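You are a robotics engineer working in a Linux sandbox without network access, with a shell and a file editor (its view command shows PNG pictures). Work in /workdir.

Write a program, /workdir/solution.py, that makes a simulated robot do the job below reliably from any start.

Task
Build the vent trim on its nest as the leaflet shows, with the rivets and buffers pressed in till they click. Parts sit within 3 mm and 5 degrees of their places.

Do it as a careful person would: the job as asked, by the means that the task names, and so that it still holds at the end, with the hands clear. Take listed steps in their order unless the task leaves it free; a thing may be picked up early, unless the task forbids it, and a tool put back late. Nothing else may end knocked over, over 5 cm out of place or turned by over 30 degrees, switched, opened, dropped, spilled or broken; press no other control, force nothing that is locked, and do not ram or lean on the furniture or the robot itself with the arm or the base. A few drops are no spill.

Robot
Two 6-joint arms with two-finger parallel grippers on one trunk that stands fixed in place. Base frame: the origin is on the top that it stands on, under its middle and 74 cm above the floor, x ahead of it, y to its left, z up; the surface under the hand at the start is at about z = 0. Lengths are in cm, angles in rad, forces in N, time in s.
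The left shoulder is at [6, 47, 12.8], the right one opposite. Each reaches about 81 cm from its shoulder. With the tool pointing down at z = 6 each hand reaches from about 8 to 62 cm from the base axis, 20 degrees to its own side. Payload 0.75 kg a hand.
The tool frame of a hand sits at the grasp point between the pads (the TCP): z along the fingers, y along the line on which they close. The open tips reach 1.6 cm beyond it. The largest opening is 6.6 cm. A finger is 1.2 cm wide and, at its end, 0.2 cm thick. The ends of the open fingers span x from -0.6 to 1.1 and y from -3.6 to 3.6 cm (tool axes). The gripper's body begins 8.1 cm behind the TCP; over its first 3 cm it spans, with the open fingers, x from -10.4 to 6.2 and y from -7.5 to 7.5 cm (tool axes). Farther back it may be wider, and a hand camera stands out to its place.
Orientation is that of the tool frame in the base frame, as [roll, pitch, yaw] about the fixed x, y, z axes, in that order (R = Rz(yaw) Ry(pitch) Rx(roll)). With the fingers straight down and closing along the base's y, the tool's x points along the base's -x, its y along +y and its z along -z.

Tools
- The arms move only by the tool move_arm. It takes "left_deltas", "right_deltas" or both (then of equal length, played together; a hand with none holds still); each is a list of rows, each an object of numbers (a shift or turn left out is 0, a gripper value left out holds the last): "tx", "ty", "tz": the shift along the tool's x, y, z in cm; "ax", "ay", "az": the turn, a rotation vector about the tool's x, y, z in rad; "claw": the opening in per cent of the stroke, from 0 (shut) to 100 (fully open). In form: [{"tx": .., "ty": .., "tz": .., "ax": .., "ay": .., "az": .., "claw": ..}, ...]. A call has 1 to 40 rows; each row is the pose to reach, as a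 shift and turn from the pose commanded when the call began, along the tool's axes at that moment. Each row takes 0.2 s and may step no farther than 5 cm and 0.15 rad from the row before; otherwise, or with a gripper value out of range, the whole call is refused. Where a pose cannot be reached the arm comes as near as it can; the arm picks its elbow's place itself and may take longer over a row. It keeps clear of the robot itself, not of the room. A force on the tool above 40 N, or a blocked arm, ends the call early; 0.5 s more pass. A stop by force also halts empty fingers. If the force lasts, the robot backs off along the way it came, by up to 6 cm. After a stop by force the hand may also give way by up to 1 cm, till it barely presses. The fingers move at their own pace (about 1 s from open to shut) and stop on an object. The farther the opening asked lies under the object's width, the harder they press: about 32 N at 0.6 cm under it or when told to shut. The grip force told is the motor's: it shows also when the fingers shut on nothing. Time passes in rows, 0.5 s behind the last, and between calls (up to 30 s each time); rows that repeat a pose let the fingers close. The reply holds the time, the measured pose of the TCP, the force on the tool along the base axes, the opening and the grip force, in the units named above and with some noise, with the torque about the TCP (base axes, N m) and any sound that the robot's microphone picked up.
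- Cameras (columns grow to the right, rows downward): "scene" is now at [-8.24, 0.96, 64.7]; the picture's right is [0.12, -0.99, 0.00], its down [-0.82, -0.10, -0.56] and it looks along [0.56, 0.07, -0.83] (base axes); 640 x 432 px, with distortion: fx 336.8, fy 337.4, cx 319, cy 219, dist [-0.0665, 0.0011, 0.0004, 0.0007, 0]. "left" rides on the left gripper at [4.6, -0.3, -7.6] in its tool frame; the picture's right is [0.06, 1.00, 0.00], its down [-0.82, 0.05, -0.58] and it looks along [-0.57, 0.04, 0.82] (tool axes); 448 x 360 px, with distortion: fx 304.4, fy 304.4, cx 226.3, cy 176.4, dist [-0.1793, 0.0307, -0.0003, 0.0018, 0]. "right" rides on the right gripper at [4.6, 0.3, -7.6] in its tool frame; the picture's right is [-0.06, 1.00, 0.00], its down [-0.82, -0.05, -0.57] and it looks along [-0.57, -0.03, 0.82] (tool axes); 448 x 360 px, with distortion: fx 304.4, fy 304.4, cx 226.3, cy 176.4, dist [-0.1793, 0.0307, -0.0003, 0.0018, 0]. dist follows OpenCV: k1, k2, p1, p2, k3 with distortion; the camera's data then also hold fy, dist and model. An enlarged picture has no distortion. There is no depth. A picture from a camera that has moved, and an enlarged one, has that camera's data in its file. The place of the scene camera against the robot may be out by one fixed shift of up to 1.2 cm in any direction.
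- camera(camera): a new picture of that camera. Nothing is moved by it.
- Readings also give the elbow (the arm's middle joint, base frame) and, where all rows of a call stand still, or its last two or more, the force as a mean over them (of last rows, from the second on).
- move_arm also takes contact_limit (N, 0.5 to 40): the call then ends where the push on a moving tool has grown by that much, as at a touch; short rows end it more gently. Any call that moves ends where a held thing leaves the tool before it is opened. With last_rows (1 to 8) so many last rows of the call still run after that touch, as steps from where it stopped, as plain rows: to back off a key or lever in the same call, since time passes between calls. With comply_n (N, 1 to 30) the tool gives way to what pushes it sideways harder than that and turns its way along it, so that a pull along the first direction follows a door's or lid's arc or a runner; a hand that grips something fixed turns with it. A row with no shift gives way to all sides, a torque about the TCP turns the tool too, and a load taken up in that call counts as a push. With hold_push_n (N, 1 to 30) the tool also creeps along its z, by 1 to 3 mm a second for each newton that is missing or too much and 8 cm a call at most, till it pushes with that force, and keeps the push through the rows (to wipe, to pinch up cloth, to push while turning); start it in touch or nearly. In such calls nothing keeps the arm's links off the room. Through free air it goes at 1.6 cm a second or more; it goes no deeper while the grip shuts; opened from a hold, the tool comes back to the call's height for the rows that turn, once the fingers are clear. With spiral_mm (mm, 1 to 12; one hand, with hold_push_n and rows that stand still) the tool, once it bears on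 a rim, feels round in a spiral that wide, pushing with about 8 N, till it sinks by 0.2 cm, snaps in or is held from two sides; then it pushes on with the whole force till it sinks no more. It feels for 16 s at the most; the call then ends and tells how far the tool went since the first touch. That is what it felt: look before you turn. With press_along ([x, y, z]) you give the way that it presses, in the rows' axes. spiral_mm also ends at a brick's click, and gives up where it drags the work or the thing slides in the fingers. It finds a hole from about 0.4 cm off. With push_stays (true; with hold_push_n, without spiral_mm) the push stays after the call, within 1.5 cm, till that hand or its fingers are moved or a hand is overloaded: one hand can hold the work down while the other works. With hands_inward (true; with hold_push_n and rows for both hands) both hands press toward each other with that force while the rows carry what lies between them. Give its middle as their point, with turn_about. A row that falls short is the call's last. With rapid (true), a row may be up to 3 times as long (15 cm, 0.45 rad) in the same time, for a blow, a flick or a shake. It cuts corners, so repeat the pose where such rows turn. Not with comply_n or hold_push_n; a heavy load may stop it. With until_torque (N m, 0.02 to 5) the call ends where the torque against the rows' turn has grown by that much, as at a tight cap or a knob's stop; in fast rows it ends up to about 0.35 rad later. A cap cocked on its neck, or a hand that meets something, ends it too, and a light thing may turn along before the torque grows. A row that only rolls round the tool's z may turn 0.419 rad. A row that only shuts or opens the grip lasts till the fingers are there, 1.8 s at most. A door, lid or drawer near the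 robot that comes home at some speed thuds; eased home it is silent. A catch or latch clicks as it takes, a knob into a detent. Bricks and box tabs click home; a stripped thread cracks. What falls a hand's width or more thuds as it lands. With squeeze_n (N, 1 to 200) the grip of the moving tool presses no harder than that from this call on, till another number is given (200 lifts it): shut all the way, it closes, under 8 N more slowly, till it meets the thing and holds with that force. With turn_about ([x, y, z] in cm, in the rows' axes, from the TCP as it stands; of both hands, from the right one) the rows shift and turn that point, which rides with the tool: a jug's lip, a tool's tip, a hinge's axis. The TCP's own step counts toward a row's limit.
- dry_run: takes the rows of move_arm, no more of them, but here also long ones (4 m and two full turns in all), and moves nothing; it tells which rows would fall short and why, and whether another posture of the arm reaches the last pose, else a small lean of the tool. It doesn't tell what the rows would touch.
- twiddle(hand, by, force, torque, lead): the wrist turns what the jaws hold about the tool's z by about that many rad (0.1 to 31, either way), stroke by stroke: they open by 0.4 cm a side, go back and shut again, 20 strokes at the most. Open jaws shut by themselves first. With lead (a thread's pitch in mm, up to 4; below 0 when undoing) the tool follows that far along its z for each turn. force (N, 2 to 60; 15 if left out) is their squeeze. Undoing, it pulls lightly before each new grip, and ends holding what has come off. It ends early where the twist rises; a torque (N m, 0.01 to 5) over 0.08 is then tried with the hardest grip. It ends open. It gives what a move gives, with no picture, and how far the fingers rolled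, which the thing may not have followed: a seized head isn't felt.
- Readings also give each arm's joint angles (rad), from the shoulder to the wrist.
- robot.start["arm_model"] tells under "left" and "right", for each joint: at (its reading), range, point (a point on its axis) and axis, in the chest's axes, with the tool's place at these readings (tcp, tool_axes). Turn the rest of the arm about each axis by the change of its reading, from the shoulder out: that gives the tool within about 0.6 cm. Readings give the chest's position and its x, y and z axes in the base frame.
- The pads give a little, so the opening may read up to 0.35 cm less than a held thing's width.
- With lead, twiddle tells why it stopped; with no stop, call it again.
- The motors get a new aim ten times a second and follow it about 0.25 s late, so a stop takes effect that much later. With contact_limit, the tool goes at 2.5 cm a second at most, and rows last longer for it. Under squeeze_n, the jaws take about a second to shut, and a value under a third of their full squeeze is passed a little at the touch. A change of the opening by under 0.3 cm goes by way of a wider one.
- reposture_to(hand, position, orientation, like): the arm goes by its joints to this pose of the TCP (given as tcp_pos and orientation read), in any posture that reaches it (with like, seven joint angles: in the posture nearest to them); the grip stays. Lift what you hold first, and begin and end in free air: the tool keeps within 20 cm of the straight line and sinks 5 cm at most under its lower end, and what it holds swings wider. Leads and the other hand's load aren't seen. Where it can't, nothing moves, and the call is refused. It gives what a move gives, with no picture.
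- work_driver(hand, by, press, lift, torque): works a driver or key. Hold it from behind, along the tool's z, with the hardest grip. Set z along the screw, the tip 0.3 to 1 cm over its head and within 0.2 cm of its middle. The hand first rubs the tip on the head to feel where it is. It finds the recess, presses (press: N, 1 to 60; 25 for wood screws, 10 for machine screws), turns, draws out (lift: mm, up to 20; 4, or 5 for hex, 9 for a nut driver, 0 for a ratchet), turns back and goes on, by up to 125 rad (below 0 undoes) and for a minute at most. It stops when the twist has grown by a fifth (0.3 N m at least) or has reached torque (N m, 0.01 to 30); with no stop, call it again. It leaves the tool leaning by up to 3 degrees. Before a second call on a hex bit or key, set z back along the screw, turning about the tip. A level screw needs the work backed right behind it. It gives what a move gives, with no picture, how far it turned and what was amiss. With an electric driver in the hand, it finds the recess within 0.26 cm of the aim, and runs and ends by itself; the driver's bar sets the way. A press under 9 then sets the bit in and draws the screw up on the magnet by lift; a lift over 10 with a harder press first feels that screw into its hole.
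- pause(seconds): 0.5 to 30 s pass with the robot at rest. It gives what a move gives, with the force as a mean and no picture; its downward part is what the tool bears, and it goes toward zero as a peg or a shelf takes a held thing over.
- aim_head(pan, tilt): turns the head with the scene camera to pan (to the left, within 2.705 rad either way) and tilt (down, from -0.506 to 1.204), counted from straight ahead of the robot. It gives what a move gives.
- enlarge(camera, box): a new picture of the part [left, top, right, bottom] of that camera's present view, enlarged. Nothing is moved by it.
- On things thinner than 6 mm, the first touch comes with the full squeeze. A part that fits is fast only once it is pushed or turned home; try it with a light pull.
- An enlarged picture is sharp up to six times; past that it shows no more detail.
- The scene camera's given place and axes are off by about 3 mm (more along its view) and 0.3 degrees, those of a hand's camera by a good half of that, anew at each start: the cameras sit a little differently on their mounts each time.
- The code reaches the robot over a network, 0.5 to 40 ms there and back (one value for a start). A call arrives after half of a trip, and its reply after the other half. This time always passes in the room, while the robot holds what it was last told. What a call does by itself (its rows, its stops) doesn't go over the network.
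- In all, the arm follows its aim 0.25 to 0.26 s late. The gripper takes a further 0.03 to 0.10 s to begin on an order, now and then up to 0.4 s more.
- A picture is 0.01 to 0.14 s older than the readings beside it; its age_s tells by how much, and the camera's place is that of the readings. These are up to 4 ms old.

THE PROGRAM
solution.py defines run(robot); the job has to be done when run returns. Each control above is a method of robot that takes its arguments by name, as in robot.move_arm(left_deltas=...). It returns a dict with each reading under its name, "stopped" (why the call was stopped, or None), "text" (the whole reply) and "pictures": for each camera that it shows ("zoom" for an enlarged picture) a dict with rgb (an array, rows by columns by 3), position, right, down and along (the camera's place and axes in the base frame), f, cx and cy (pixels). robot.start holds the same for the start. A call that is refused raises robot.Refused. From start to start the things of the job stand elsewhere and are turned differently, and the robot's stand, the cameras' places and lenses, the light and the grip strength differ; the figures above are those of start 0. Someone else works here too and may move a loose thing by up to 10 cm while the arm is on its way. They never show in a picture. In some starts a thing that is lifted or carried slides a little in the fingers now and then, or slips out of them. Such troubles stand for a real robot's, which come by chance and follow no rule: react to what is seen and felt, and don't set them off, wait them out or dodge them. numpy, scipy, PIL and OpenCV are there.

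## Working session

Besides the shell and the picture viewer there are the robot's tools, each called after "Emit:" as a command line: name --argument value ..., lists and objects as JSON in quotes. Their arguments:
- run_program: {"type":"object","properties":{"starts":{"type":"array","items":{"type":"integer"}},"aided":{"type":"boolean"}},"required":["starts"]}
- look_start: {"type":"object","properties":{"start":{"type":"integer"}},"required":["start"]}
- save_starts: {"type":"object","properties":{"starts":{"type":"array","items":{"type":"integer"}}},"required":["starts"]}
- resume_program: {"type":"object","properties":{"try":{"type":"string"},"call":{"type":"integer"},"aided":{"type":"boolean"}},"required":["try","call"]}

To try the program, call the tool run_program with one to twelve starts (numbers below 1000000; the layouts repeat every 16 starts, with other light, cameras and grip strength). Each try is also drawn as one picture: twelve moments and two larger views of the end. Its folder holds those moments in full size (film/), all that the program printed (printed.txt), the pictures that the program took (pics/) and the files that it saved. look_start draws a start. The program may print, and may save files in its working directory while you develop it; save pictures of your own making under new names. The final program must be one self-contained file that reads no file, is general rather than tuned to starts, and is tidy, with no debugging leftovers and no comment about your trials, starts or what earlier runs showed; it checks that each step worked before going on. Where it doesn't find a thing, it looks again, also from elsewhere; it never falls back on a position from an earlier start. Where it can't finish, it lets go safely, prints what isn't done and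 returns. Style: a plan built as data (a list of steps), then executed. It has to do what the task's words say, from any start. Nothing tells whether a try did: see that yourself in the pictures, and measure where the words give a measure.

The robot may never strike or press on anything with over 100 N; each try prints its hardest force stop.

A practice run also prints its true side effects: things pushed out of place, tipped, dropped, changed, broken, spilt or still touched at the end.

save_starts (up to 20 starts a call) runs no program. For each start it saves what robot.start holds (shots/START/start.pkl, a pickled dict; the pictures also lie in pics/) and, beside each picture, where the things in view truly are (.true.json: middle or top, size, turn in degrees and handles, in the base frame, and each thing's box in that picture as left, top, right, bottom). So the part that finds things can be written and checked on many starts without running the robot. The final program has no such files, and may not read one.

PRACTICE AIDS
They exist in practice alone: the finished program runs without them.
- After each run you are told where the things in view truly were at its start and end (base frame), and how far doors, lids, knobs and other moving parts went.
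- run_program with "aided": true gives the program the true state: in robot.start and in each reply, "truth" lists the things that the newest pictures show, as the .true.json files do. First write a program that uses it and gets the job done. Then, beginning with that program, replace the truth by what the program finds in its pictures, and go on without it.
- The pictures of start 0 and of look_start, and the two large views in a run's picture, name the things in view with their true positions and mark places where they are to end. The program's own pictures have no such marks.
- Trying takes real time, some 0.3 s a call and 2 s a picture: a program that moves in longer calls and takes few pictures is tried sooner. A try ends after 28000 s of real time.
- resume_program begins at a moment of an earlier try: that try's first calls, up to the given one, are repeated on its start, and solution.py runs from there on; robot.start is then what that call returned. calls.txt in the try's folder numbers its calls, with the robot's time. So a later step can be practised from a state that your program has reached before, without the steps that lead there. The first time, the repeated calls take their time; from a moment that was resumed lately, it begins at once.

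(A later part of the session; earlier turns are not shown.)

View /tmp/all0.png

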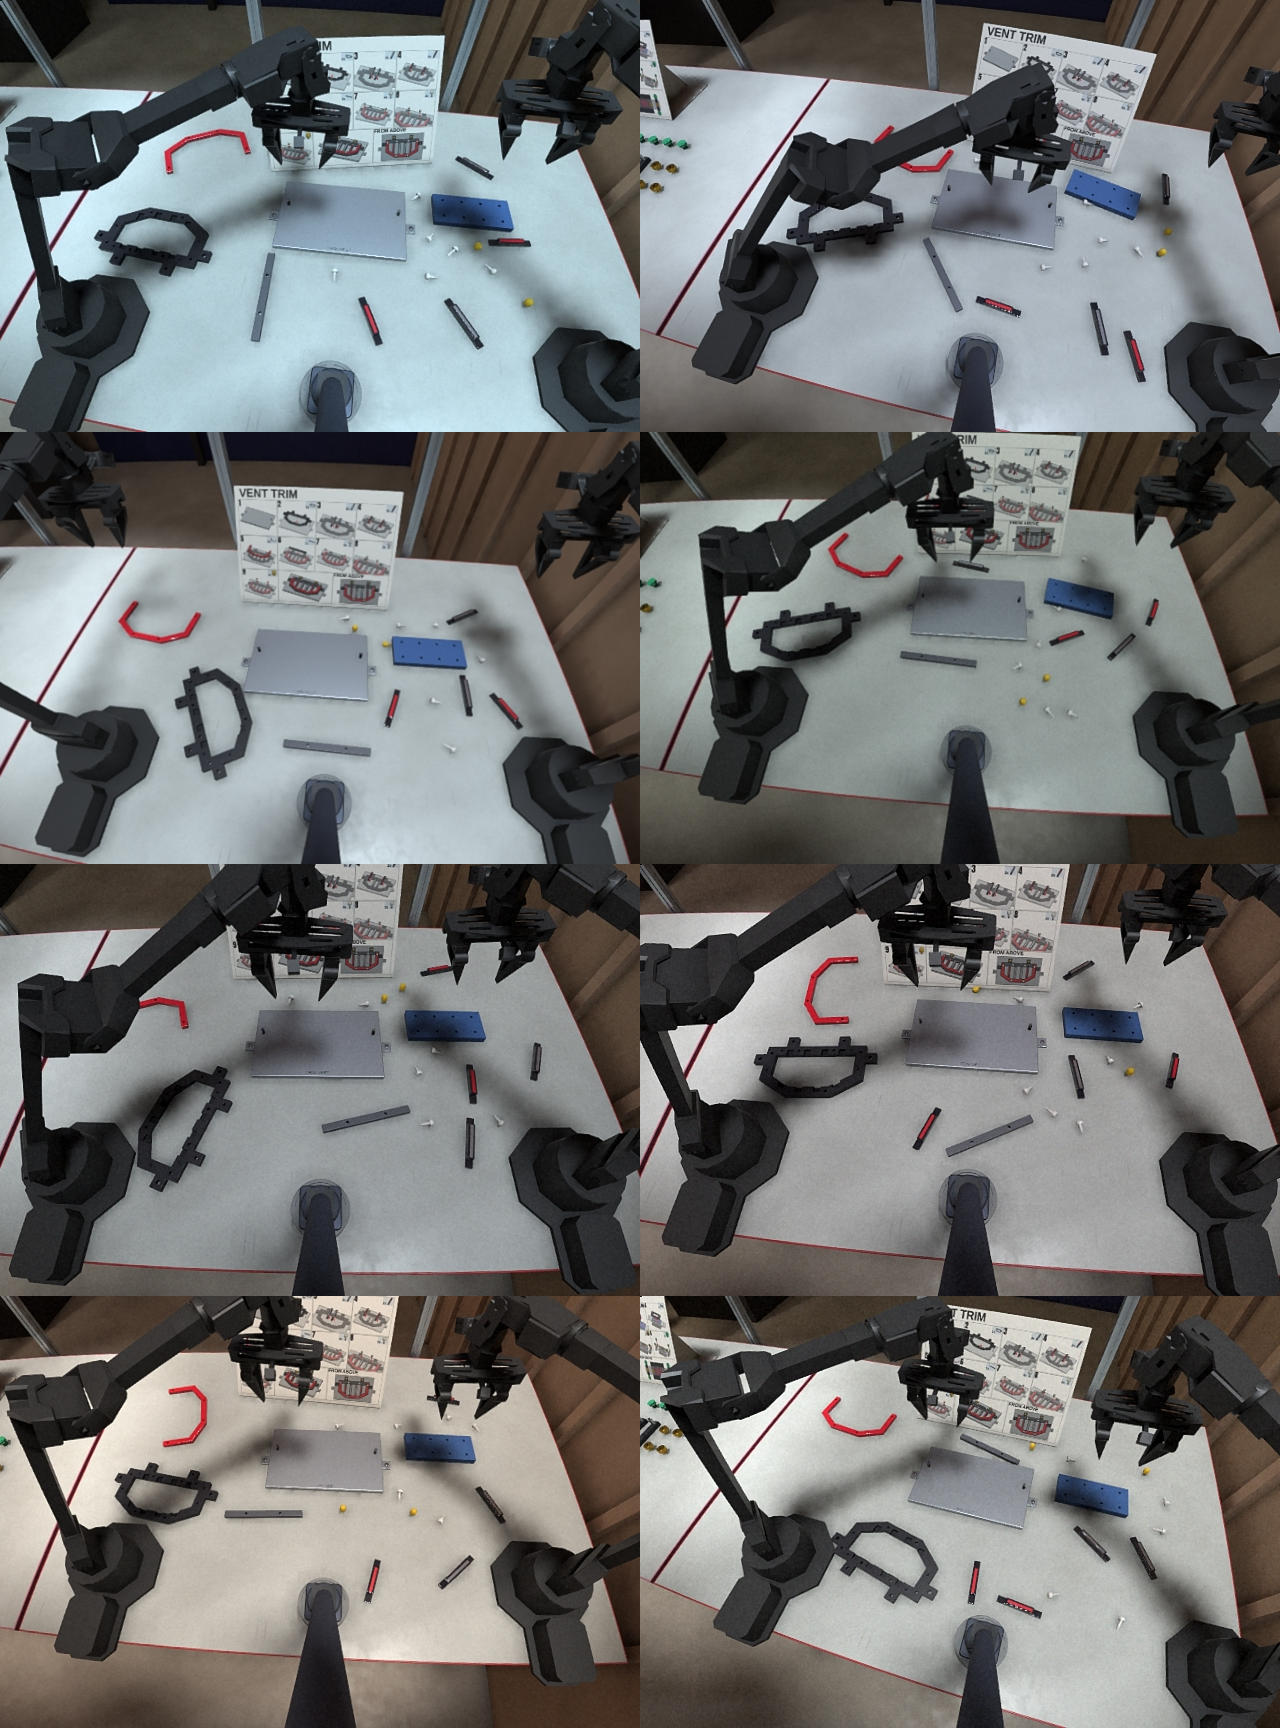

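View /tmp/all1.png

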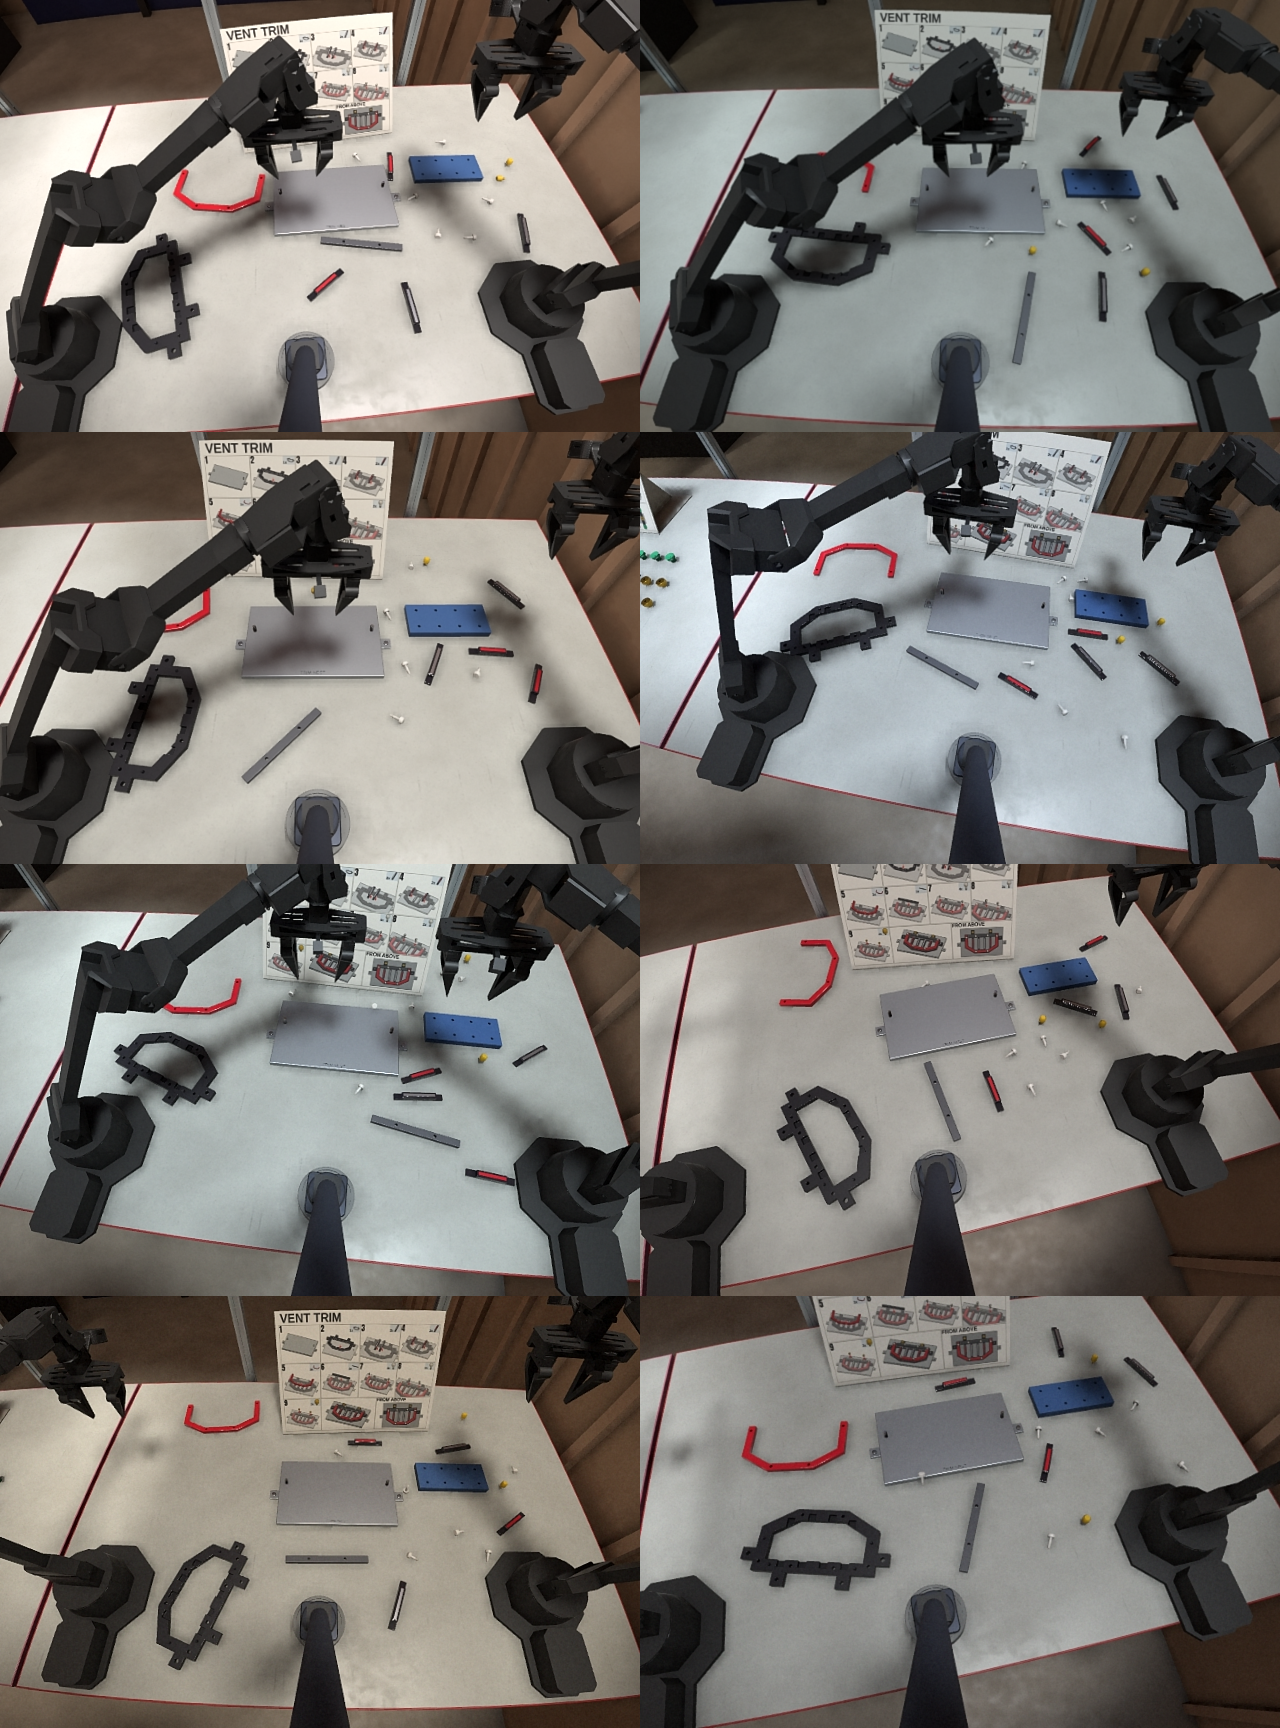

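```bash
cd /workdir; cat > solution.py <<'E'
import numpy as np, pickle
from PIL import Image
def run(robot):
    r=robot.enlarge(camera="scene",box=[225,45,415,185])
    print(r['text']); print({k:(v if k!='rgb' else v.shape) for k,v in r['pictures']['zoom'].items()}, r['pictures'].keys())
    for box in ([232,68,322,128],[315,68,405,128],[232,105,322,165],[315,105,405,165],[236,130,326,190],[310,130,400,190],
                [170,225,290,355],[110,155,210,222],[240,185,380,280],[380,185,480,252],[270,285,380,355],[430,230,530,300],[330,175,410,229]):
        r=robot.enlarge(camera="scene",box=box)
        print(box,{k:(v if k!='rgb' else v.shape) for k,v in r['pictures']['zoom'].items()})
E
```

```text
(no output)
```

Emit:
run_program --starts '[2]' --aided true

```text
start 2: the program ran to its end; ended at 1 s after 14 calls; force stops 0; side effects: none; picture: runs/003_start2/film.png
truly, at the start (base frame, cm): trim carrier middle [16.4, 26.0, 0.9], turned 28.0 degrees; red rim middle [41.4, 49.6, 0.6], turned -99.0 degrees; closing bar middle [11.1, 0.2, 0.6], turned -92.0 degrees; short vane middle [21.4, -14.1, 0.8], turned -108.0 degrees; long vane middle [25.9, -31.7, 0.8], turned 89.0 degrees; long vane middle [50.3, -35.5, 0.8], turned 30.0 degrees; short vane middle [22.4, -40.5, 0.8], turned 121.0 degrees; push rivet middle [23.5, -24.3, 0.5], turned 169.0 degrees; push rivet middle [45.6, -17.9, 0.5], turned -168.0 degrees; push rivet middle [13.0, -25.8, 0.5], turned -34.0 degrees; push rivet middle [47.0, -27.5, 0.5], turned -108.0 degrees; push rivet middle [46.9, -2.3, 0.5], turned 6.0 degrees; push rivet middle [36.5, -37.2, 0.5], turned -71.0 degrees; rubber buffer middle [42.9, -5.2, 1.2], turned -137.0 degrees; rubber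 buffer middle [38.8, -13.6, 0.7], turned 179.0 degrees; rivet holder middle [37.0, -24.0, 0.8], turned -90.0 degrees
truly, at the end (base frame, cm): trim carrier middle [16.4, 26.0, 0.9], turned 28.0 degrees; red rim middle [41.4, 49.6, 0.6], turned -99.0 degrees; closing bar middle [11.1, 0.2, 0.6], turned -92.0 degrees; short vane middle [21.4, -14.1, 0.8], turned -108.0 degrees; long vane middle [25.9, -31.7, 0.8], turned 89.0 degrees; long vane middle [50.3, -35.5, 0.8], turned 30.0 degrees; short vane middle [22.4, -40.5, 0.8], turned 121.0 degrees; push rivet middle [23.5, -24.3, 0.5], turned 169.0 degrees; push rivet middle [45.6, -17.9, 0.5], turned -168.0 degrees; push rivet middle [13.0, -25.8, 0.5], turned -34.0 degrees; push rivet middle [47.0, -27.5, 0.5], turned -108.0 degrees; push rivet middle [46.9, -2.3, 0.5], turned 6.0 degrees; push rivet middle [36.5, -37.2, 0.5], turned -71.0 degrees; rubber buffer middle [42.9, -5.2, 1.2], turned -137.0 degrees; rubber buffer middle [38.8, -13.6, 0.7], turned 179.0 degrees; rivet holder middle [37.0, -24.0, 0.8], turned -90.0 degrees
3, 'rgb': (435, 640, 3)}
[236, 130, 326, 190] {'position': array([-8.23,  0.58, 64.66]), 'right': array([ 0.0741, -0.9973,  0.    ]), 'down': array([-0.8261, -0.0613, -0.5602]), 'along': array([ 0.5587,  0.0415, -0.8283]), 'f': 2148.5, 'cx': 590.4, 'cy': 635.3, 'age_s': 0.04, 'rgb': (435, 640, 3)}
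[310, 130, 400, 190] {'position': array([-8.23,  0.57, 64.66]), 'right': array([ 0.0741, -0.9973,  0.    ]), 'down': array([-0.8261, -0.0613, -0.5602]), 'along': array([ 0.5587,  0.0415, -0.8283]), 'f': 2150.7, 'cx': 64.1, 'cy': 635.3, 'age_s': 0.037, 'rgb': (435, 640, 3)}
[170, 225, 290, 355] {'position': array([-8.23,  0.57, 64.66]), 'right': array([ 0.0741, -0.9973,  0.    ]), 'down': array([-0.8261, -0.0613, -0.5602]), 'along': array([ 0.5587,  0.0415, -0.8283]), 'f': 992.8, 'cx': 617.0, 'cy': -19.6, 'age_s': 0.044, 'rgb': (435, 640, 3)}
[110, 155, 210, 222] {'position': array([-8.23,  0.57, 64.66]), 'right': array([ 0.0741, -0.9973,  0.    ]), 'down': array([-0.8261, -0.0613, -0.5602]), 'along': array([ 0.5587,  0.0415, -0.8283]), 'f': 1823.0, 'cx': 1296.1, 'cy': 406.6, 'age_s': 0.04, 'rgb': (435, 640, 3)}
[240, 185, 380, 280] {'position': array([-8.23,  0.57, 64.66]), 'right': array([ 0.0741, -0.9973,  0.    ]), 'down': array([-0.8261, -0.0613, -0.5602]), 'along': array([ 0.5587,  0.0415, -0.8283]), 'f': 1388.9, 'cx': 361.5, 'cy': 155.6, 'age_s': 0.037, 'rgb': (435, 640, 3)}
[380, 185, 480, 252] {'position': array([-8.23,  0.58, 64.66]), 'right': array([ 0.0741, -0.9973,  0.    ]), 'down': array([-0.8261, -0.0613, -0.5602]), 'along': array([ 0.5587,  0.0415, -0.8283]), 'f': 1899.5, 'cx': -380.3, 'cy': 221.0, 'age_s': 0.021, 'rgb': (435, 640, 3)}
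[270, 285, 380, 355] {'position': array([-8.23,  0.58, 64.66]), 'right': array([ 0.0741, -0.9973,  0.    ]), 'down': array([-0.8261, -0.0613, -0.5602]), 'along': array([ 0.5587,  0.0415, -0.8283]), 'f': 1751.0, 'cx': 285.2, 'cy': -366.5, 'age_s': 0.017, 'rgb': (435, 640, 3)}
[430, 230, 530, 300] {'position': array([-8.23,  0.58, 64.66]), 'right': array([ 0.0741, -0.9973,  0.    ]), 'down': array([-0.8261, -0.0613, -0.5602]), 'along': array([ 0.5587,  0.0415, -0.8283]), 'f': 1824.6, 'cx': -668.2, 'cy': -66.0, 'age_s': 0.014, 'rgb': (435, 640, 3)}
[330, 175, 410, 229] {'position': array([-8.23,  0.58, 64.66]), 'right': array([ 0.074 , -0.9973,  0.    ]), 'down': array([-0.8261, -0.0613, -0.5602]), 'along': array([ 0.5587,  0.0415, -0.8283]), 'f': 2426.4, 'cx': -87.4, 'cy': 353.3, 'age_s': 0.021, 'rgb': (435, 640, 3)}
```

```bash
cd /workdir/runs/003_start2; ls . pics film; head -c 2500 printed.txt; cat calls.txt; python3 - <<'E'
from PIL import Image
import numpy as np,glob
f=sorted(glob.glob('pics/*zoom*.png'));print(f)
ims=[np.array(Image.open(x).convert('RGB')) for x in f]
Image.fromarray(np.vstack([np.hstack(ims[1+2*i:3+2*i]) for i in range(3)])).save('/tmp/a.png')
Image.fromarray(np.vstack([np.hstack(ims[7+2*i:9+2*i]) for i in range(3)])).save('/tmp/b.png')
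E
```

```text
.:
calls.txt
film
film.png
pics
printed.txt
solution.py

film:
00_0s.png
01_0s.png
02_0s.png
03_0s.png
04_0s.png
05_0s.png
06_1s.png
07_1s.png
08_1s.png
09_1s.png
10_1s.png
11_1s.png

pics:
000_left.json
000_left.png
000_right.json
000_right.png
000_scene.json
000_scene.png
001_zoom.json
001_zoom.png
002_zoom.json
002_zoom.png
003_zoom.json
003_zoom.png
004_zoom.json
004_zoom.png
005_zoom.json
005_zoom.png
006_zoom.json
006_zoom.png
007_zoom.json
007_zoom.png
008_zoom.json
008_zoom.png
009_zoom.json
009_zoom.png
010_zoom.json
010_zoom.png
011_zoom.json
011_zoom.png
012_zoom.json
012_zoom.png
013_zoom.json
013_zoom.png
014_zoom.json
014_zoom.png
3.00 times; it has an f, cx and cy of its own
{'position': array([-8.23,  0.58, 64.66]), 'right': array([ 0.074 , -0.9973,  0.    ]), 'down': array([-0.8261, -0.0613, -0.5602]), 'along': array([ 0.5587,  0.0415, -0.8283]), 'f': 916.3, 'cx': 317.3, 'cy': 537.1, 'age_s': 0.036, 'rgb': (435, 640, 3)} dict_keys(['zoom'])
[232, 68, 322, 128] {'position': array([-8.23,  0.58, 64.66]), 'right': array([ 0.074 , -0.9973,  0.    ]), 'down': array([-0.8261, -0.0613, -0.5602]), 'along': array([ 0.5587,  0.0415, -0.8283]), 'f': 2113.0, 'cx': 617.7, 'cy': 1067.1, 'age_s': 0.033, 'rgb': (435, 640, 3)}
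[315, 68, 405, 128] {'position': array([-8.23,  0.58, 64.66]), 'right': array([ 0.0741, -0.9973,  0.    ]), 'down': array([-0.8261, -0.0613, -0.5602]), 'along': array([ 0.5587,  0.0415, -0.8283]), 'f': 2119.3, 'cx': 29.3, 'cy': 1069.0, 'age_s': 0.03, 'rgb': (435, 640, 3)}
[232, 105, 322, 165] {'position': array([-8.23,  0.58, 64.66]), 'right': array([ 0.0741, -0.9973,  0.    ]), 'down': array([-0.8261, -0.0613, -0.5602]), 'along': array([ 0.5587,  0.0415, -0.8283]), 'f': 2139.7, 'cx': 618.9, 'cy': 811.4, 'age_s': 0.037, 'rgb': (435, 640, 3)}
[315, 105, 405, 165] {'position': array([-8.23,  0.58, 64.66]), 'right': array([ 0.0741, -0.9973,  0.    ]), 'down': array([-0.8261, -0.0613, -0.5602]), 'along': array([ 0.5587,  0.0415, -0.8283]), 'f': 2141.8, 'cx': 28.2, 'cy': 811.7, 'age_s': 0.043, 'rgb': (435, 640, 3)}
[236, 130, 326, 190] {'position': array([-8.23,  0.58, 64.66]), 'right': array([ 0.0741, -0.9973,  0.    ]), 'down': array([-0.8261, -0.0613, -0.5602]), 'along': array([ 0.5587,  0.0415, -0.8283]), 'f': 2148.5, 'cx': 590.4, 'cy': 635.3, 'age_s': 0.04, 'rgb': (435, 640, 3)}
[310, 130, 400, 190] {'position': array([-8.23,  0.57, 64.66]), 'right': array([ 0.0741, -0.9973,  0.    ]), 'down': array([-0.8261, -0.0613, -0.5602]), 'along': array([ 0.5587,  0.0415, -0.8283]), 'f': 2150.7, 'cx': 64.1, 'cy': 635.3, 'age_s': 0.037, 'rgb': (435, 640, 3)}
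[170, 225, 290, 355] {'position': array([-8.23,  0.57, 64.66]), 'right': array([ 0.0741, -0.9973,  0.    ]), 'down': array([-0.8261, -0.0613, -0.5602]), 'along': array([ 0.5587,  0.0415, -0.8283]), 'f': 992.8, 'cx': 617.0, 'cy': -19.6, 'age_s': 0.044, 'rgb': (435, 640, 3)}
[110, 155, 210, 222] {'position': array([-8.23,  0.57, 64.66]), 'right': array([ 0.0741, -0.9973,  0.    ]), 'down': array([-0.8261, -0.0613, -0.5602]), 'along': array([ 0.5587,  0.0415, -0.8283]), 'f': 1823.0, 'cx': 1296.1, 'cy': 406.6, 'age_s': 0.04, 'rgb': (41 0.1 s enlarge
2 0.1 s enlarge
3 0.1 s enlarge
4 0.2 s enlarge
5 0.2 s enlarge
6 0.2 s enlarge
7 0.3 s enlarge
8 0.3 s enlarge
9 0.3 s enlarge
10 0.4 s enlarge
11 0.4 s enlarge
12 0.4 s enlarge
13 0.5 s enlarge
14 0.5 s enlarge
['pics/001_zoom.png', 'pics/002_zoom.png', 'pics/003_zoom.png', 'pics/004_zoom.png', 'pics/005_zoom.png', 'pics/006_zoom.png', 'pics/007_zoom.png', 'pics/008_zoom.png', 'pics/009_zoom.png', 'pics/010_zoom.png', 'pics/011_zoom.png', 'pics/012_zoom.png', 'pics/013_zoom.png', 'pics/014_zoom.png']
```

View /tmp/a.png

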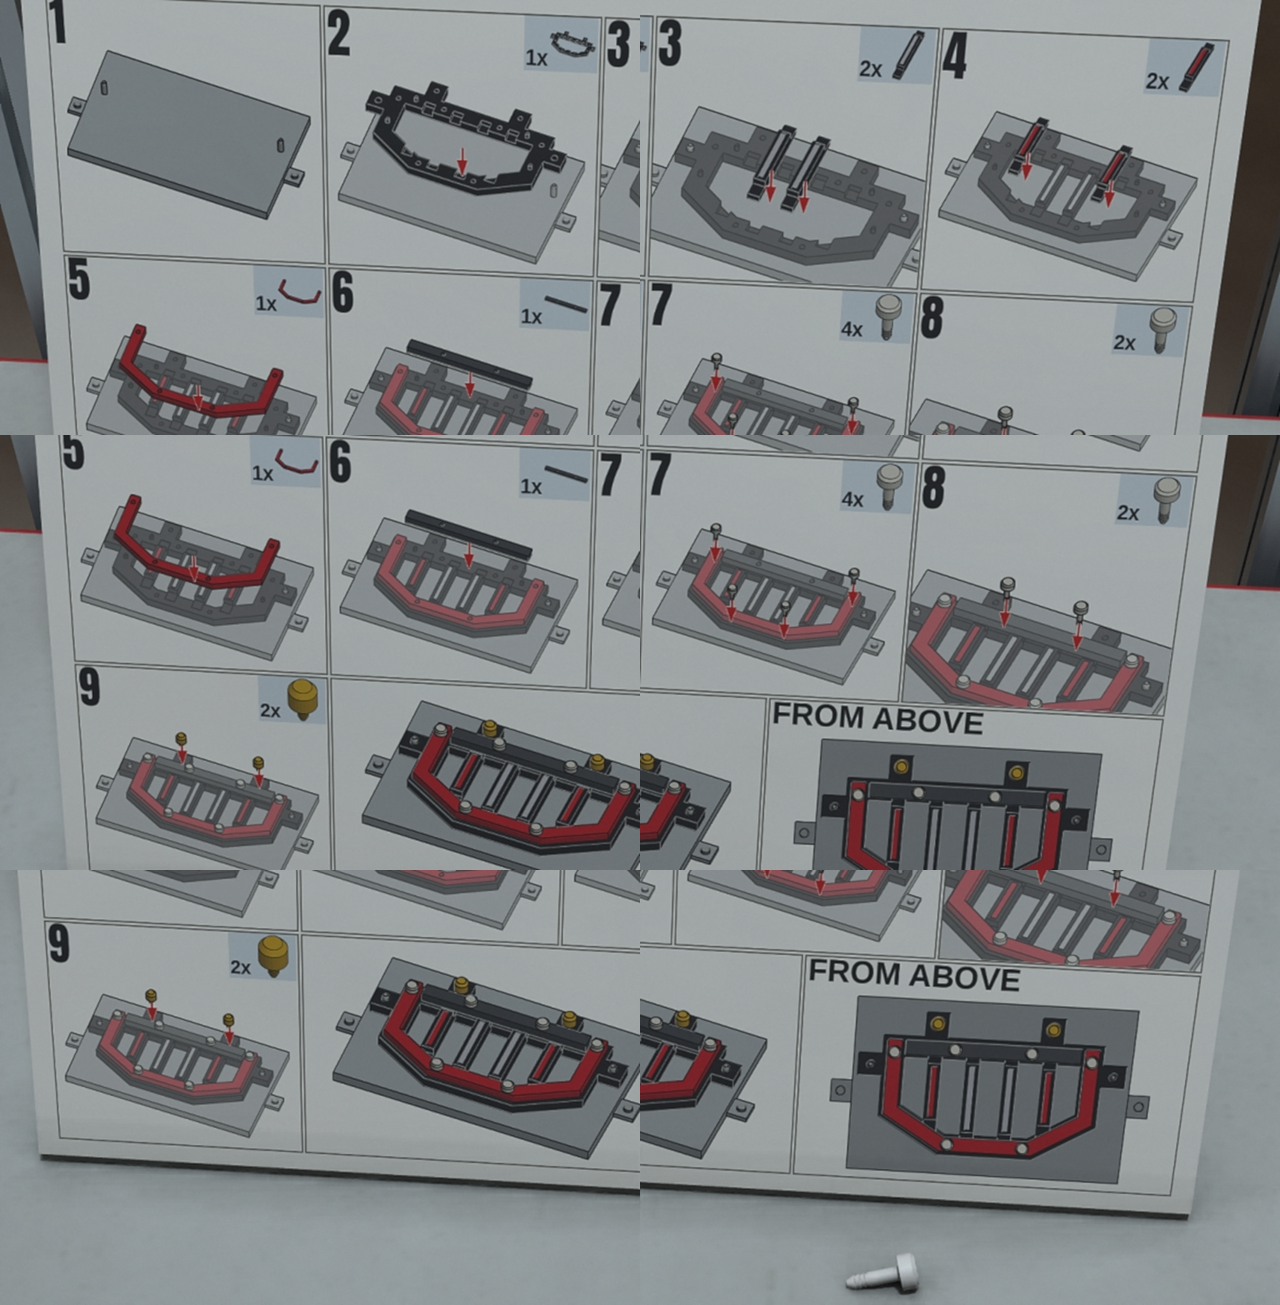

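View /tmp/b.png

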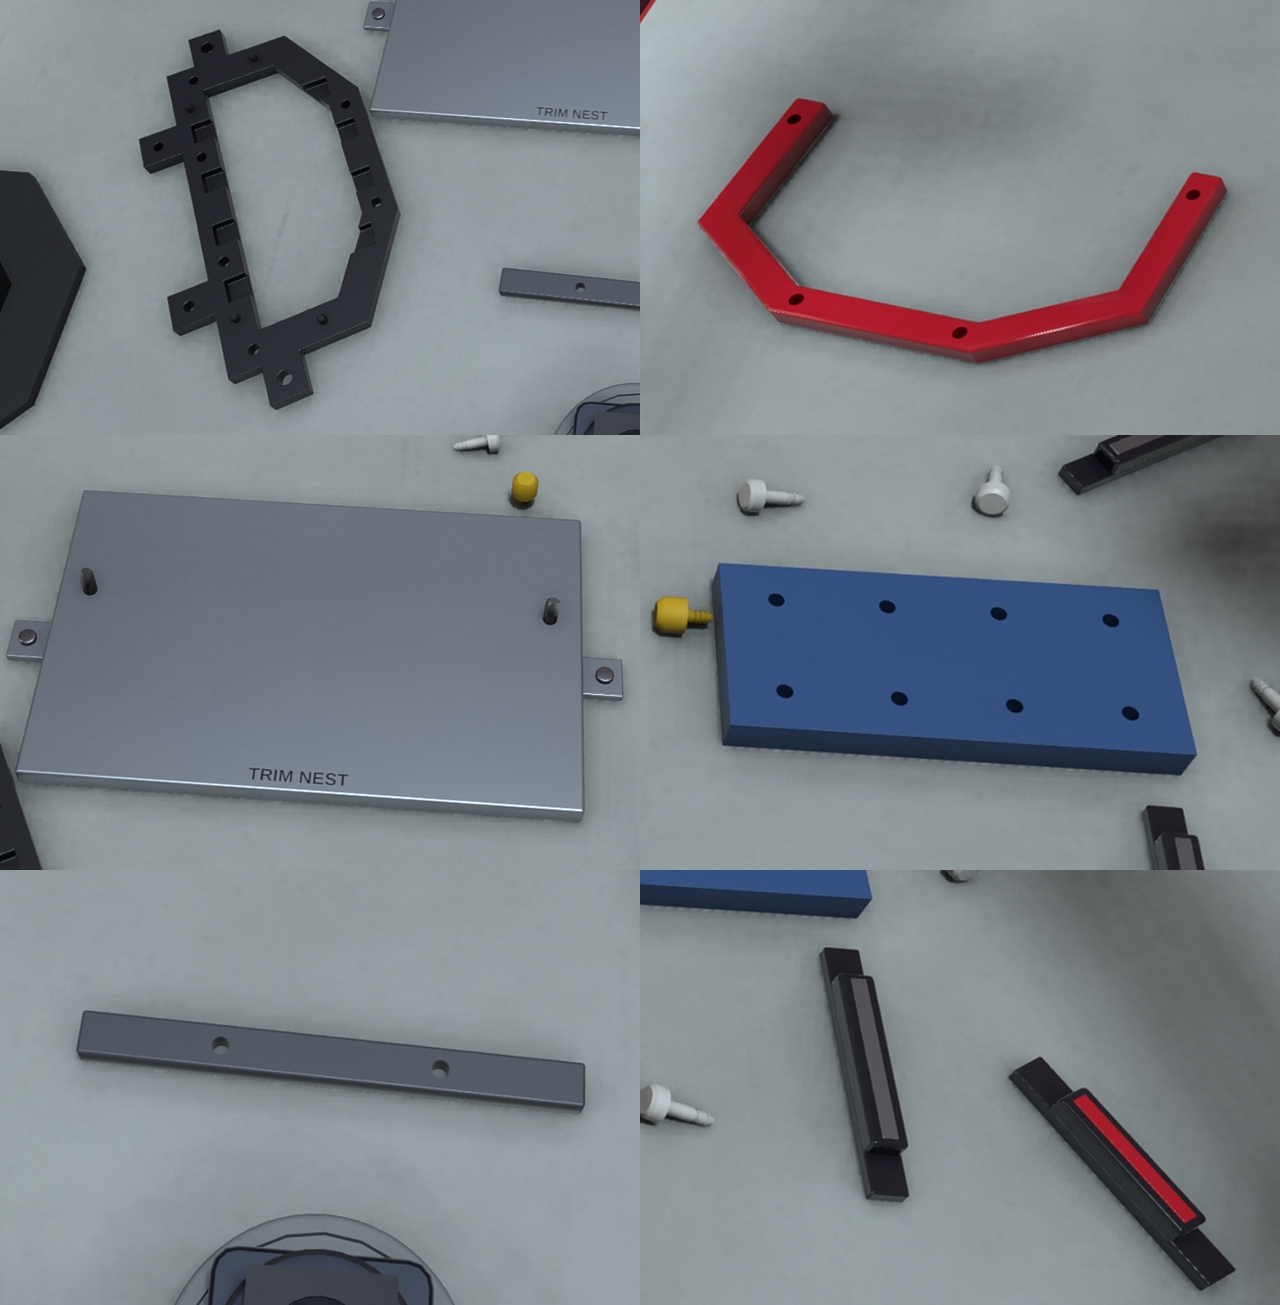

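View /workdir/runs/003_start2/film.png

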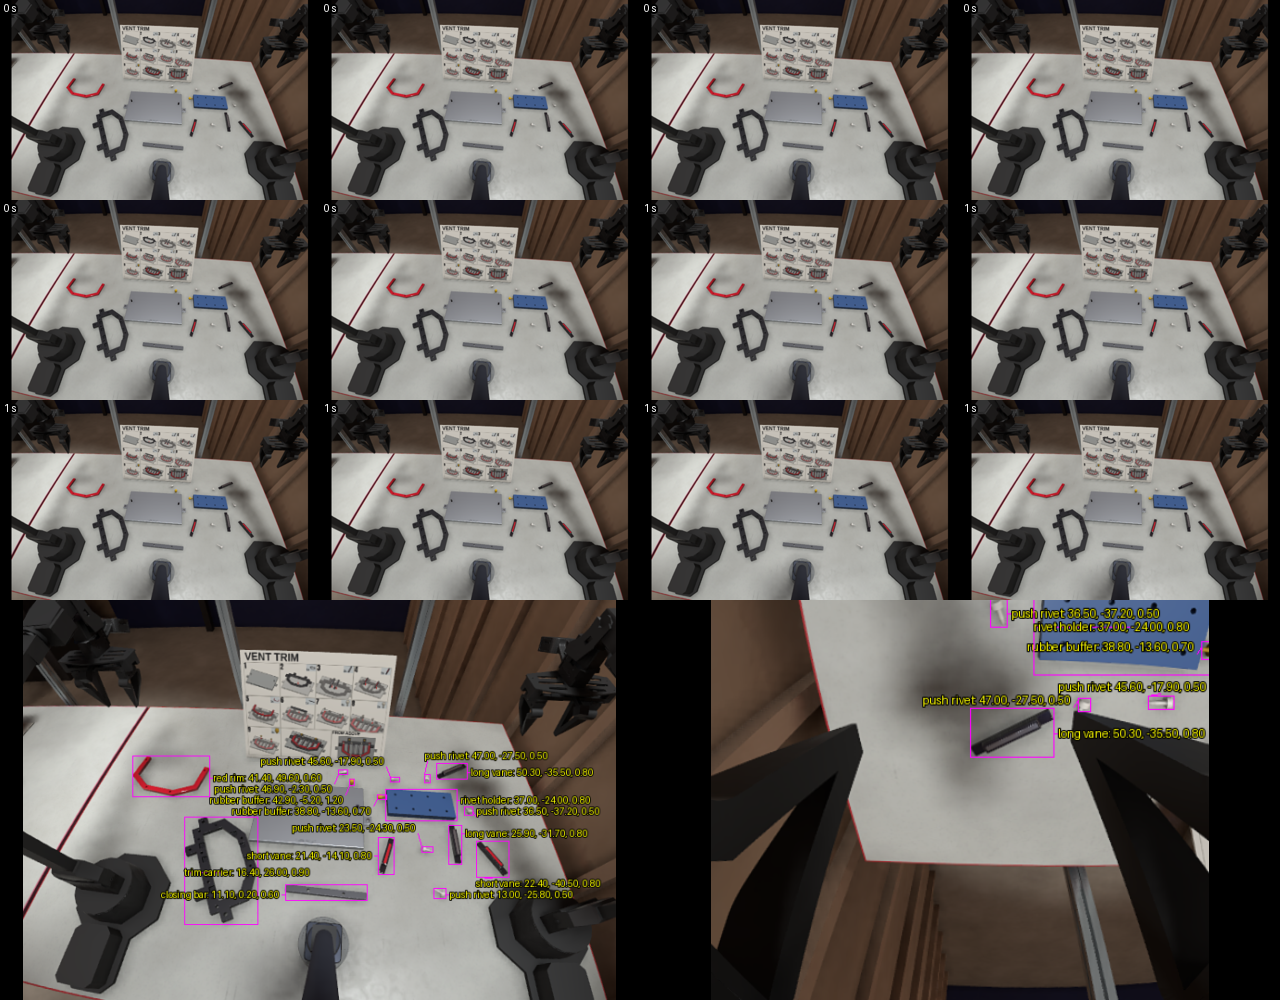

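```bash
mkdir -p /workdir/dev; cd /workdir; cat > dev/probe_lib.py <<'E'
import numpy as np, pickle, time, os, sys
from scipy.spatial.transform import Rotation as Rot
np.set_printoptions(precision=3,suppress=True,linewidth=200)
def down(yaw=0.,lean=0.,side=0.):
    R=np.array([[-1,0,0],[0,1,0],[0,0,-1.]])
    return Rot.from_euler('z',yaw).as_matrix()@R@Rot.from_rotvec([0,lean,0]).as_matrix()@Rot.from_rotvec([side,0,0]).as_matrix()
class P:
    def __init__(s,robot):
        s.r=robot; s.last=robot.start; s.log=[]; s.keep('start',robot.start)
    def keep(s,tag,r,**k):
        if 'left_tcp_pos' in r: s.last=r
        s.log.append(dict(tag=tag,r={a:(dict((c,dict(p)) for c,p in b.items()) if a=='pictures' else b) for a,b in r.items()},**k)); return r
    def pose(s,h):
        return np.array(s.last[h+'_tcp_pos']),Rot.from_euler('xyz',s.last[h+'_orientation']).as_matrix()
    def rows(s,h,p,R,claw=None,step=3.,turn=.12,hold=0):
        p0,R0=s.pose(h)
        t=R0.T@(np.array(p)-p0); w=Rot.from_matrix(R0.T@R).as_rotvec()
        n=int(max(1,np.ceil(np.linalg.norm(t)/step),np.ceil(np.linalg.norm(w)/turn)))
        rows=[]
        for i in list(range(1,n+1))+[n]*hold:
            d=dict(zip(('tx','ty','tz','ax','ay','az'),map(float,np.r_[t,w]*i/n)))
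            if claw is not None: d['claw']=claw
            rows.append(d)
        return rows
    def go(s,h,p,R,claw=None,step=3.,turn=.12,hold=0,tag='go',quiet=False,**k):
        rows=s.rows(h,p,R,claw,step,turn,hold); t0=time.time()
        r=s.keep(tag,s.r.move_arm(**{h+'_deltas':rows},**k),hand=h,target=(p,R),rows=rows)
        p1,R1=s.pose(h)
        if not quiet: print(tag,h,'p',p1,'err',p1-p,np.degrees(Rot.from_matrix(R1@R.T).as_rotvec()),'F',r[h+'_contact_force'],'w',r[h+'_width'],r['stopped'],'n',len(rows),'clock',r['clock'],'real %.2f'%(time.time()-t0),list(r.get('pictures',{})))
        return r
    def pic(s,c,tag='pic'):
        t0=time.time(); r=s.keep(tag,s.r.camera(camera=c),state={k:v for k,v in s.last.items() if k!='pictures'}); s.dt=time.time()-t0; return r['pictures'][c]
    def zoom(s,c,box,tag='zoom'):
        t0=time.time(); r=s.keep(tag,s.r.enlarge(camera=c,box=[int(v) for v in box]),cam=c,state={k:v for k,v in s.last.items() if k!='pictures'}); s.dt=time.time()-t0; return r['pictures']['zoom']
    def save(s): pickle.dump(s.log,open('log.pkl','wb'))
E
cat dev/probe_lib.py > solution.py; cat >> solution.py <<'E'
def run(robot):
    print(os.getcwd(),os.cpu_count(),sys.version)
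    p=P(robot)
    try:
        h='right'
        r=p.go(h,[33,-24,14],down()); print(r['text']); print(list(r))
        for i in range(3): p.go(h,[33,-24,14],down())
        p.pic(h); print(p.dt, p.log[-1]['r']['text'], list(p.log[-1]['r']))
        z=p.zoom(h,[0,0,448,360]); print(p.dt,p.log[-1]['r']['text'],{k:(v if k!='rgb' else v.shape) for k,v in z.items()})
        z=p.zoom(h,[112,30,336,210]); print(p.dt,p.log[-1]['r']['text'],{k:(v if k!='rgb' else v.shape) for k,v in z.items()})
        # small open-loop steps
        for ax in ('tx','ty','tz'):
            for d in [.1]*8+[-.1]*12+[.1]*4:
                p0,R0=p.pose(h); t0=time.time()
                r=p.keep('step',robot.move_arm(right_deltas=[{ax:d}]))
                p1,R1=p.pose(h)
                print(ax,d,R0.T@(p1-p0),np.degrees(Rot.from_matrix(R0.T@R1).as_rotvec()),r[h+'_contact_force'],r[h+'_joint angles'],'%.2f'%(time.time()-t0))
        for i in range(3):
            r=p.keep('pause',robot.pause(seconds=2)); print(p.pose(h)[0],r[h+'_contact_force'])
        print(robot.dry_run(right_deltas=[{'tx':-30},{'tx':-60}])['text'])
        print(robot.dry_run(right_deltas=[{'az':2},{'az':4}]))
    finally: p.save()
E
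```

```text
(no output)
```

Emit:
run_program --starts '[2]' --aided true

```text
start 2: the program ran to its end; ended at 65 s after 84 calls; force stops 0; side effects: none; picture: runs/004_start2/film.png
truly, at the start (base frame, cm): trim carrier middle [16.4, 26.0, 0.9], turned 28.0 degrees; red rim middle [41.4, 49.6, 0.6], turned -99.0 degrees; closing bar middle [11.1, 0.2, 0.6], turned -92.0 degrees; short vane middle [21.4, -14.1, 0.8], turned -108.0 degrees; long vane middle [25.9, -31.7, 0.8], turned 89.0 degrees; long vane middle [50.3, -35.5, 0.8], turned 30.0 degrees; short vane middle [22.4, -40.5, 0.8], turned 121.0 degrees; push rivet middle [23.5, -24.3, 0.5], turned 169.0 degrees; push rivet middle [45.6, -17.9, 0.5], turned -168.0 degrees; push rivet middle [13.0, -25.8, 0.5], turned -34.0 degrees; push rivet middle [47.0, -27.5, 0.5], turned -108.0 degrees; push rivet middle [46.9, -2.3, 0.5], turned 6.0 degrees; push rivet middle [36.5, -37.2, 0.5], turned -71.0 degrees; rubber buffer middle [42.9, -5.2, 1.2], turned -137.0 degrees; rubber buffer middle [38.8, -13.6, 0.7], turned 179.0 degrees; rivet holder middle [37.0, -24.0, 0.8], turned -90.0 degrees
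truly, at the end (base frame, cm): trim carrier middle [16.4, 26.0, 0.9], turned 28.0 degrees; red rim middle [41.4, 49.6, 0.6], turned -99.0 degrees; closing bar middle [11.1, 0.2, 0.6], turned -92.0 degrees; short vane middle [21.4, -14.1, 0.8], turned -108.0 degrees; long vane middle [25.9, -31.7, 0.8], turned 89.0 degrees; long vane middle [50.3, -35.5, 0.8], turned 30.0 degrees; short vane middle [22.4, -40.5, 0.8], turned 121.0 degrees; push rivet middle [23.5, -24.3, 0.5], turned 169.0 degrees; push rivet middle [45.6, -17.9, 0.5], turned -168.0 degrees; push rivet middle [13.0, -25.8, 0.5], turned -34.0 degrees; push rivet middle [47.0, -27.5, 0.5], turned -108.0 degrees; push rivet middle [46.9, -2.3, 0.5], turned 6.0 degrees; push rivet middle [36.5, -37.2, 0.5], turned -71.0 degrees; rubber buffer middle [42.9, -5.2, 1.2], turned -137.0 degrees; rubber buffer middle [38.8, -13.6, 0.7], turned 179.0 degrees; rivet holder middle [37.0, -24.0, 0.8], turned -90.0 degrees
re)
{'stopped': None, 'text': 'right hand would fall short: row 2 (row 2: joint 6 at its end (1 is at the shoulder); short by 0.2 cm and 1.623 rad; another posture of the arm reaches the last pose)', 'right hand would fall short': 'row 2 (row 2: joint 6 at its end (1 is at the shoulder); short by 0.2 cm and 1.623 rad; another posture of the arm reaches the last pose)', 'truth': [{'name': 'trim carrier', 'centre': [16.4, 26.0, 0.9], 'size': [28.0, 15.2, 1.8], 'yaw': 28.0, 'tilt': 0, 'foot_top_z': [0.0, 1.8]}, {'name': 'red rim', 'centre': [41.4, 49.6, 0.6], 'size': [22.2, 11.8, 1.1], 'yaw': -99.0, 'tilt': 0, 'foot_top_z': [0.0, 1.1]}, {'name': 'closing bar', 'centre': [11.1, 0.2, 0.6], 'size': [18.4, 1.6, 1.1], 'yaw': -92.0, 'tilt': 0, 'foot_top_z': [0.0, 1.1]}, {'name': 'short vane', 'centre': [21.4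, -14.1, 0.8], 'size': [1.4, 9.6, 1.5], 'yaw': -108.0, 'tilt': 0, 'foot_top_z': [0.0, 1.5]}, {'name': 'long vane', 'centre': [25.9, -31.7, 0.8], 'size': [1.4, 10.6, 1.5], 'yaw': 89.0, 'tilt': 0, 'foot_top_z': [0.0, 1.5]}, {'name': 'long vane', 'centre': [50.3, -35.5, 0.8], 'size': [1.4, 10.6, 1.5], 'yaw': 30.0, 'tilt': 0, 'foot_top_z': [0.0, 1.5]}, {'name': 'short vane', 'centre': [22.4, -40.5, 0.8], 'size': [1.4, 9.6, 1.5], 'yaw': 121.0, 'tilt': 0, 'foot_top_z': [0.0, 1.5]}, {'name': 'push rivet', 'centre': [23.5, -24.3, 0.5], 'size': [1.4, 1.4, 2.8], 'yaw': 169.0, 'tilt': 77, 'foot_top_z': [-0.6, 1.6]}, {'name': 'push rivet', 'centre': [45.6, -17.9, 0.5], 'size': [1.4, 1.4, 2.8], 'yaw': -168.0, 'tilt': 77, 'foot_top_z': [-0.6, 1.6]}, {'name': 'push rivet', 'centre': [13.0, -25.8, 0.5], 'size': [1.4, 1.4, 2.8], 'yaw': -34.0, 'tilt': 77, 'foot_top_z': [-0.6, 1.6]}, {'name': 'push rivet', 'centre': [47.0, -27.5, 0.5], 'size': [1.4, 1.4, 2.8], 'yaw': -108.0, 'tilt': 77, 'foot_top_z': [-0.6, 1.6]}, {'name': 'push rivet', 'centre': [46.9, -2.3, 0.5], 'size': [1.4, 1.4, 2.8], 'yaw': 6.0, 'tilt': 77, 'foot_top_z': [-0.6, 1.6]}, {'name': 'push rivet', 'centre': [36.5, -37.2, 0.5], 'size': [1.4, 1.4, 2.8], 'yaw': -71.0, 'tilt': 77, 'foot_top_z': [-0.6, 1.6]}, {'name': 'rubber buffer', 'centre': [42.9, -5.2, 1.2], 'size': [1.5, 1.5, 2.3], 'yaw': -137.0, 'tilt': 0, 'foot_top_z': [0.0, 2.3]}, {'name': 'rubber buffer', 'centre': [38.8, -13.6, 0.7], 'size': [1.5, 1.5, 2.3], 'yaw': 179.0, 'tilt': 90, 'foot_top_z': [-0.3, 1.8]}, {'name': 'rivet holder', 'centre': [37.0, -24.0, 0.8], 'size': [18.0, 8.0, 1.6], 'yaw': -90.0, 'tilt': 0, 'foot_top_z': [0.0, 1.6]}], 'pictures': {}}
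```

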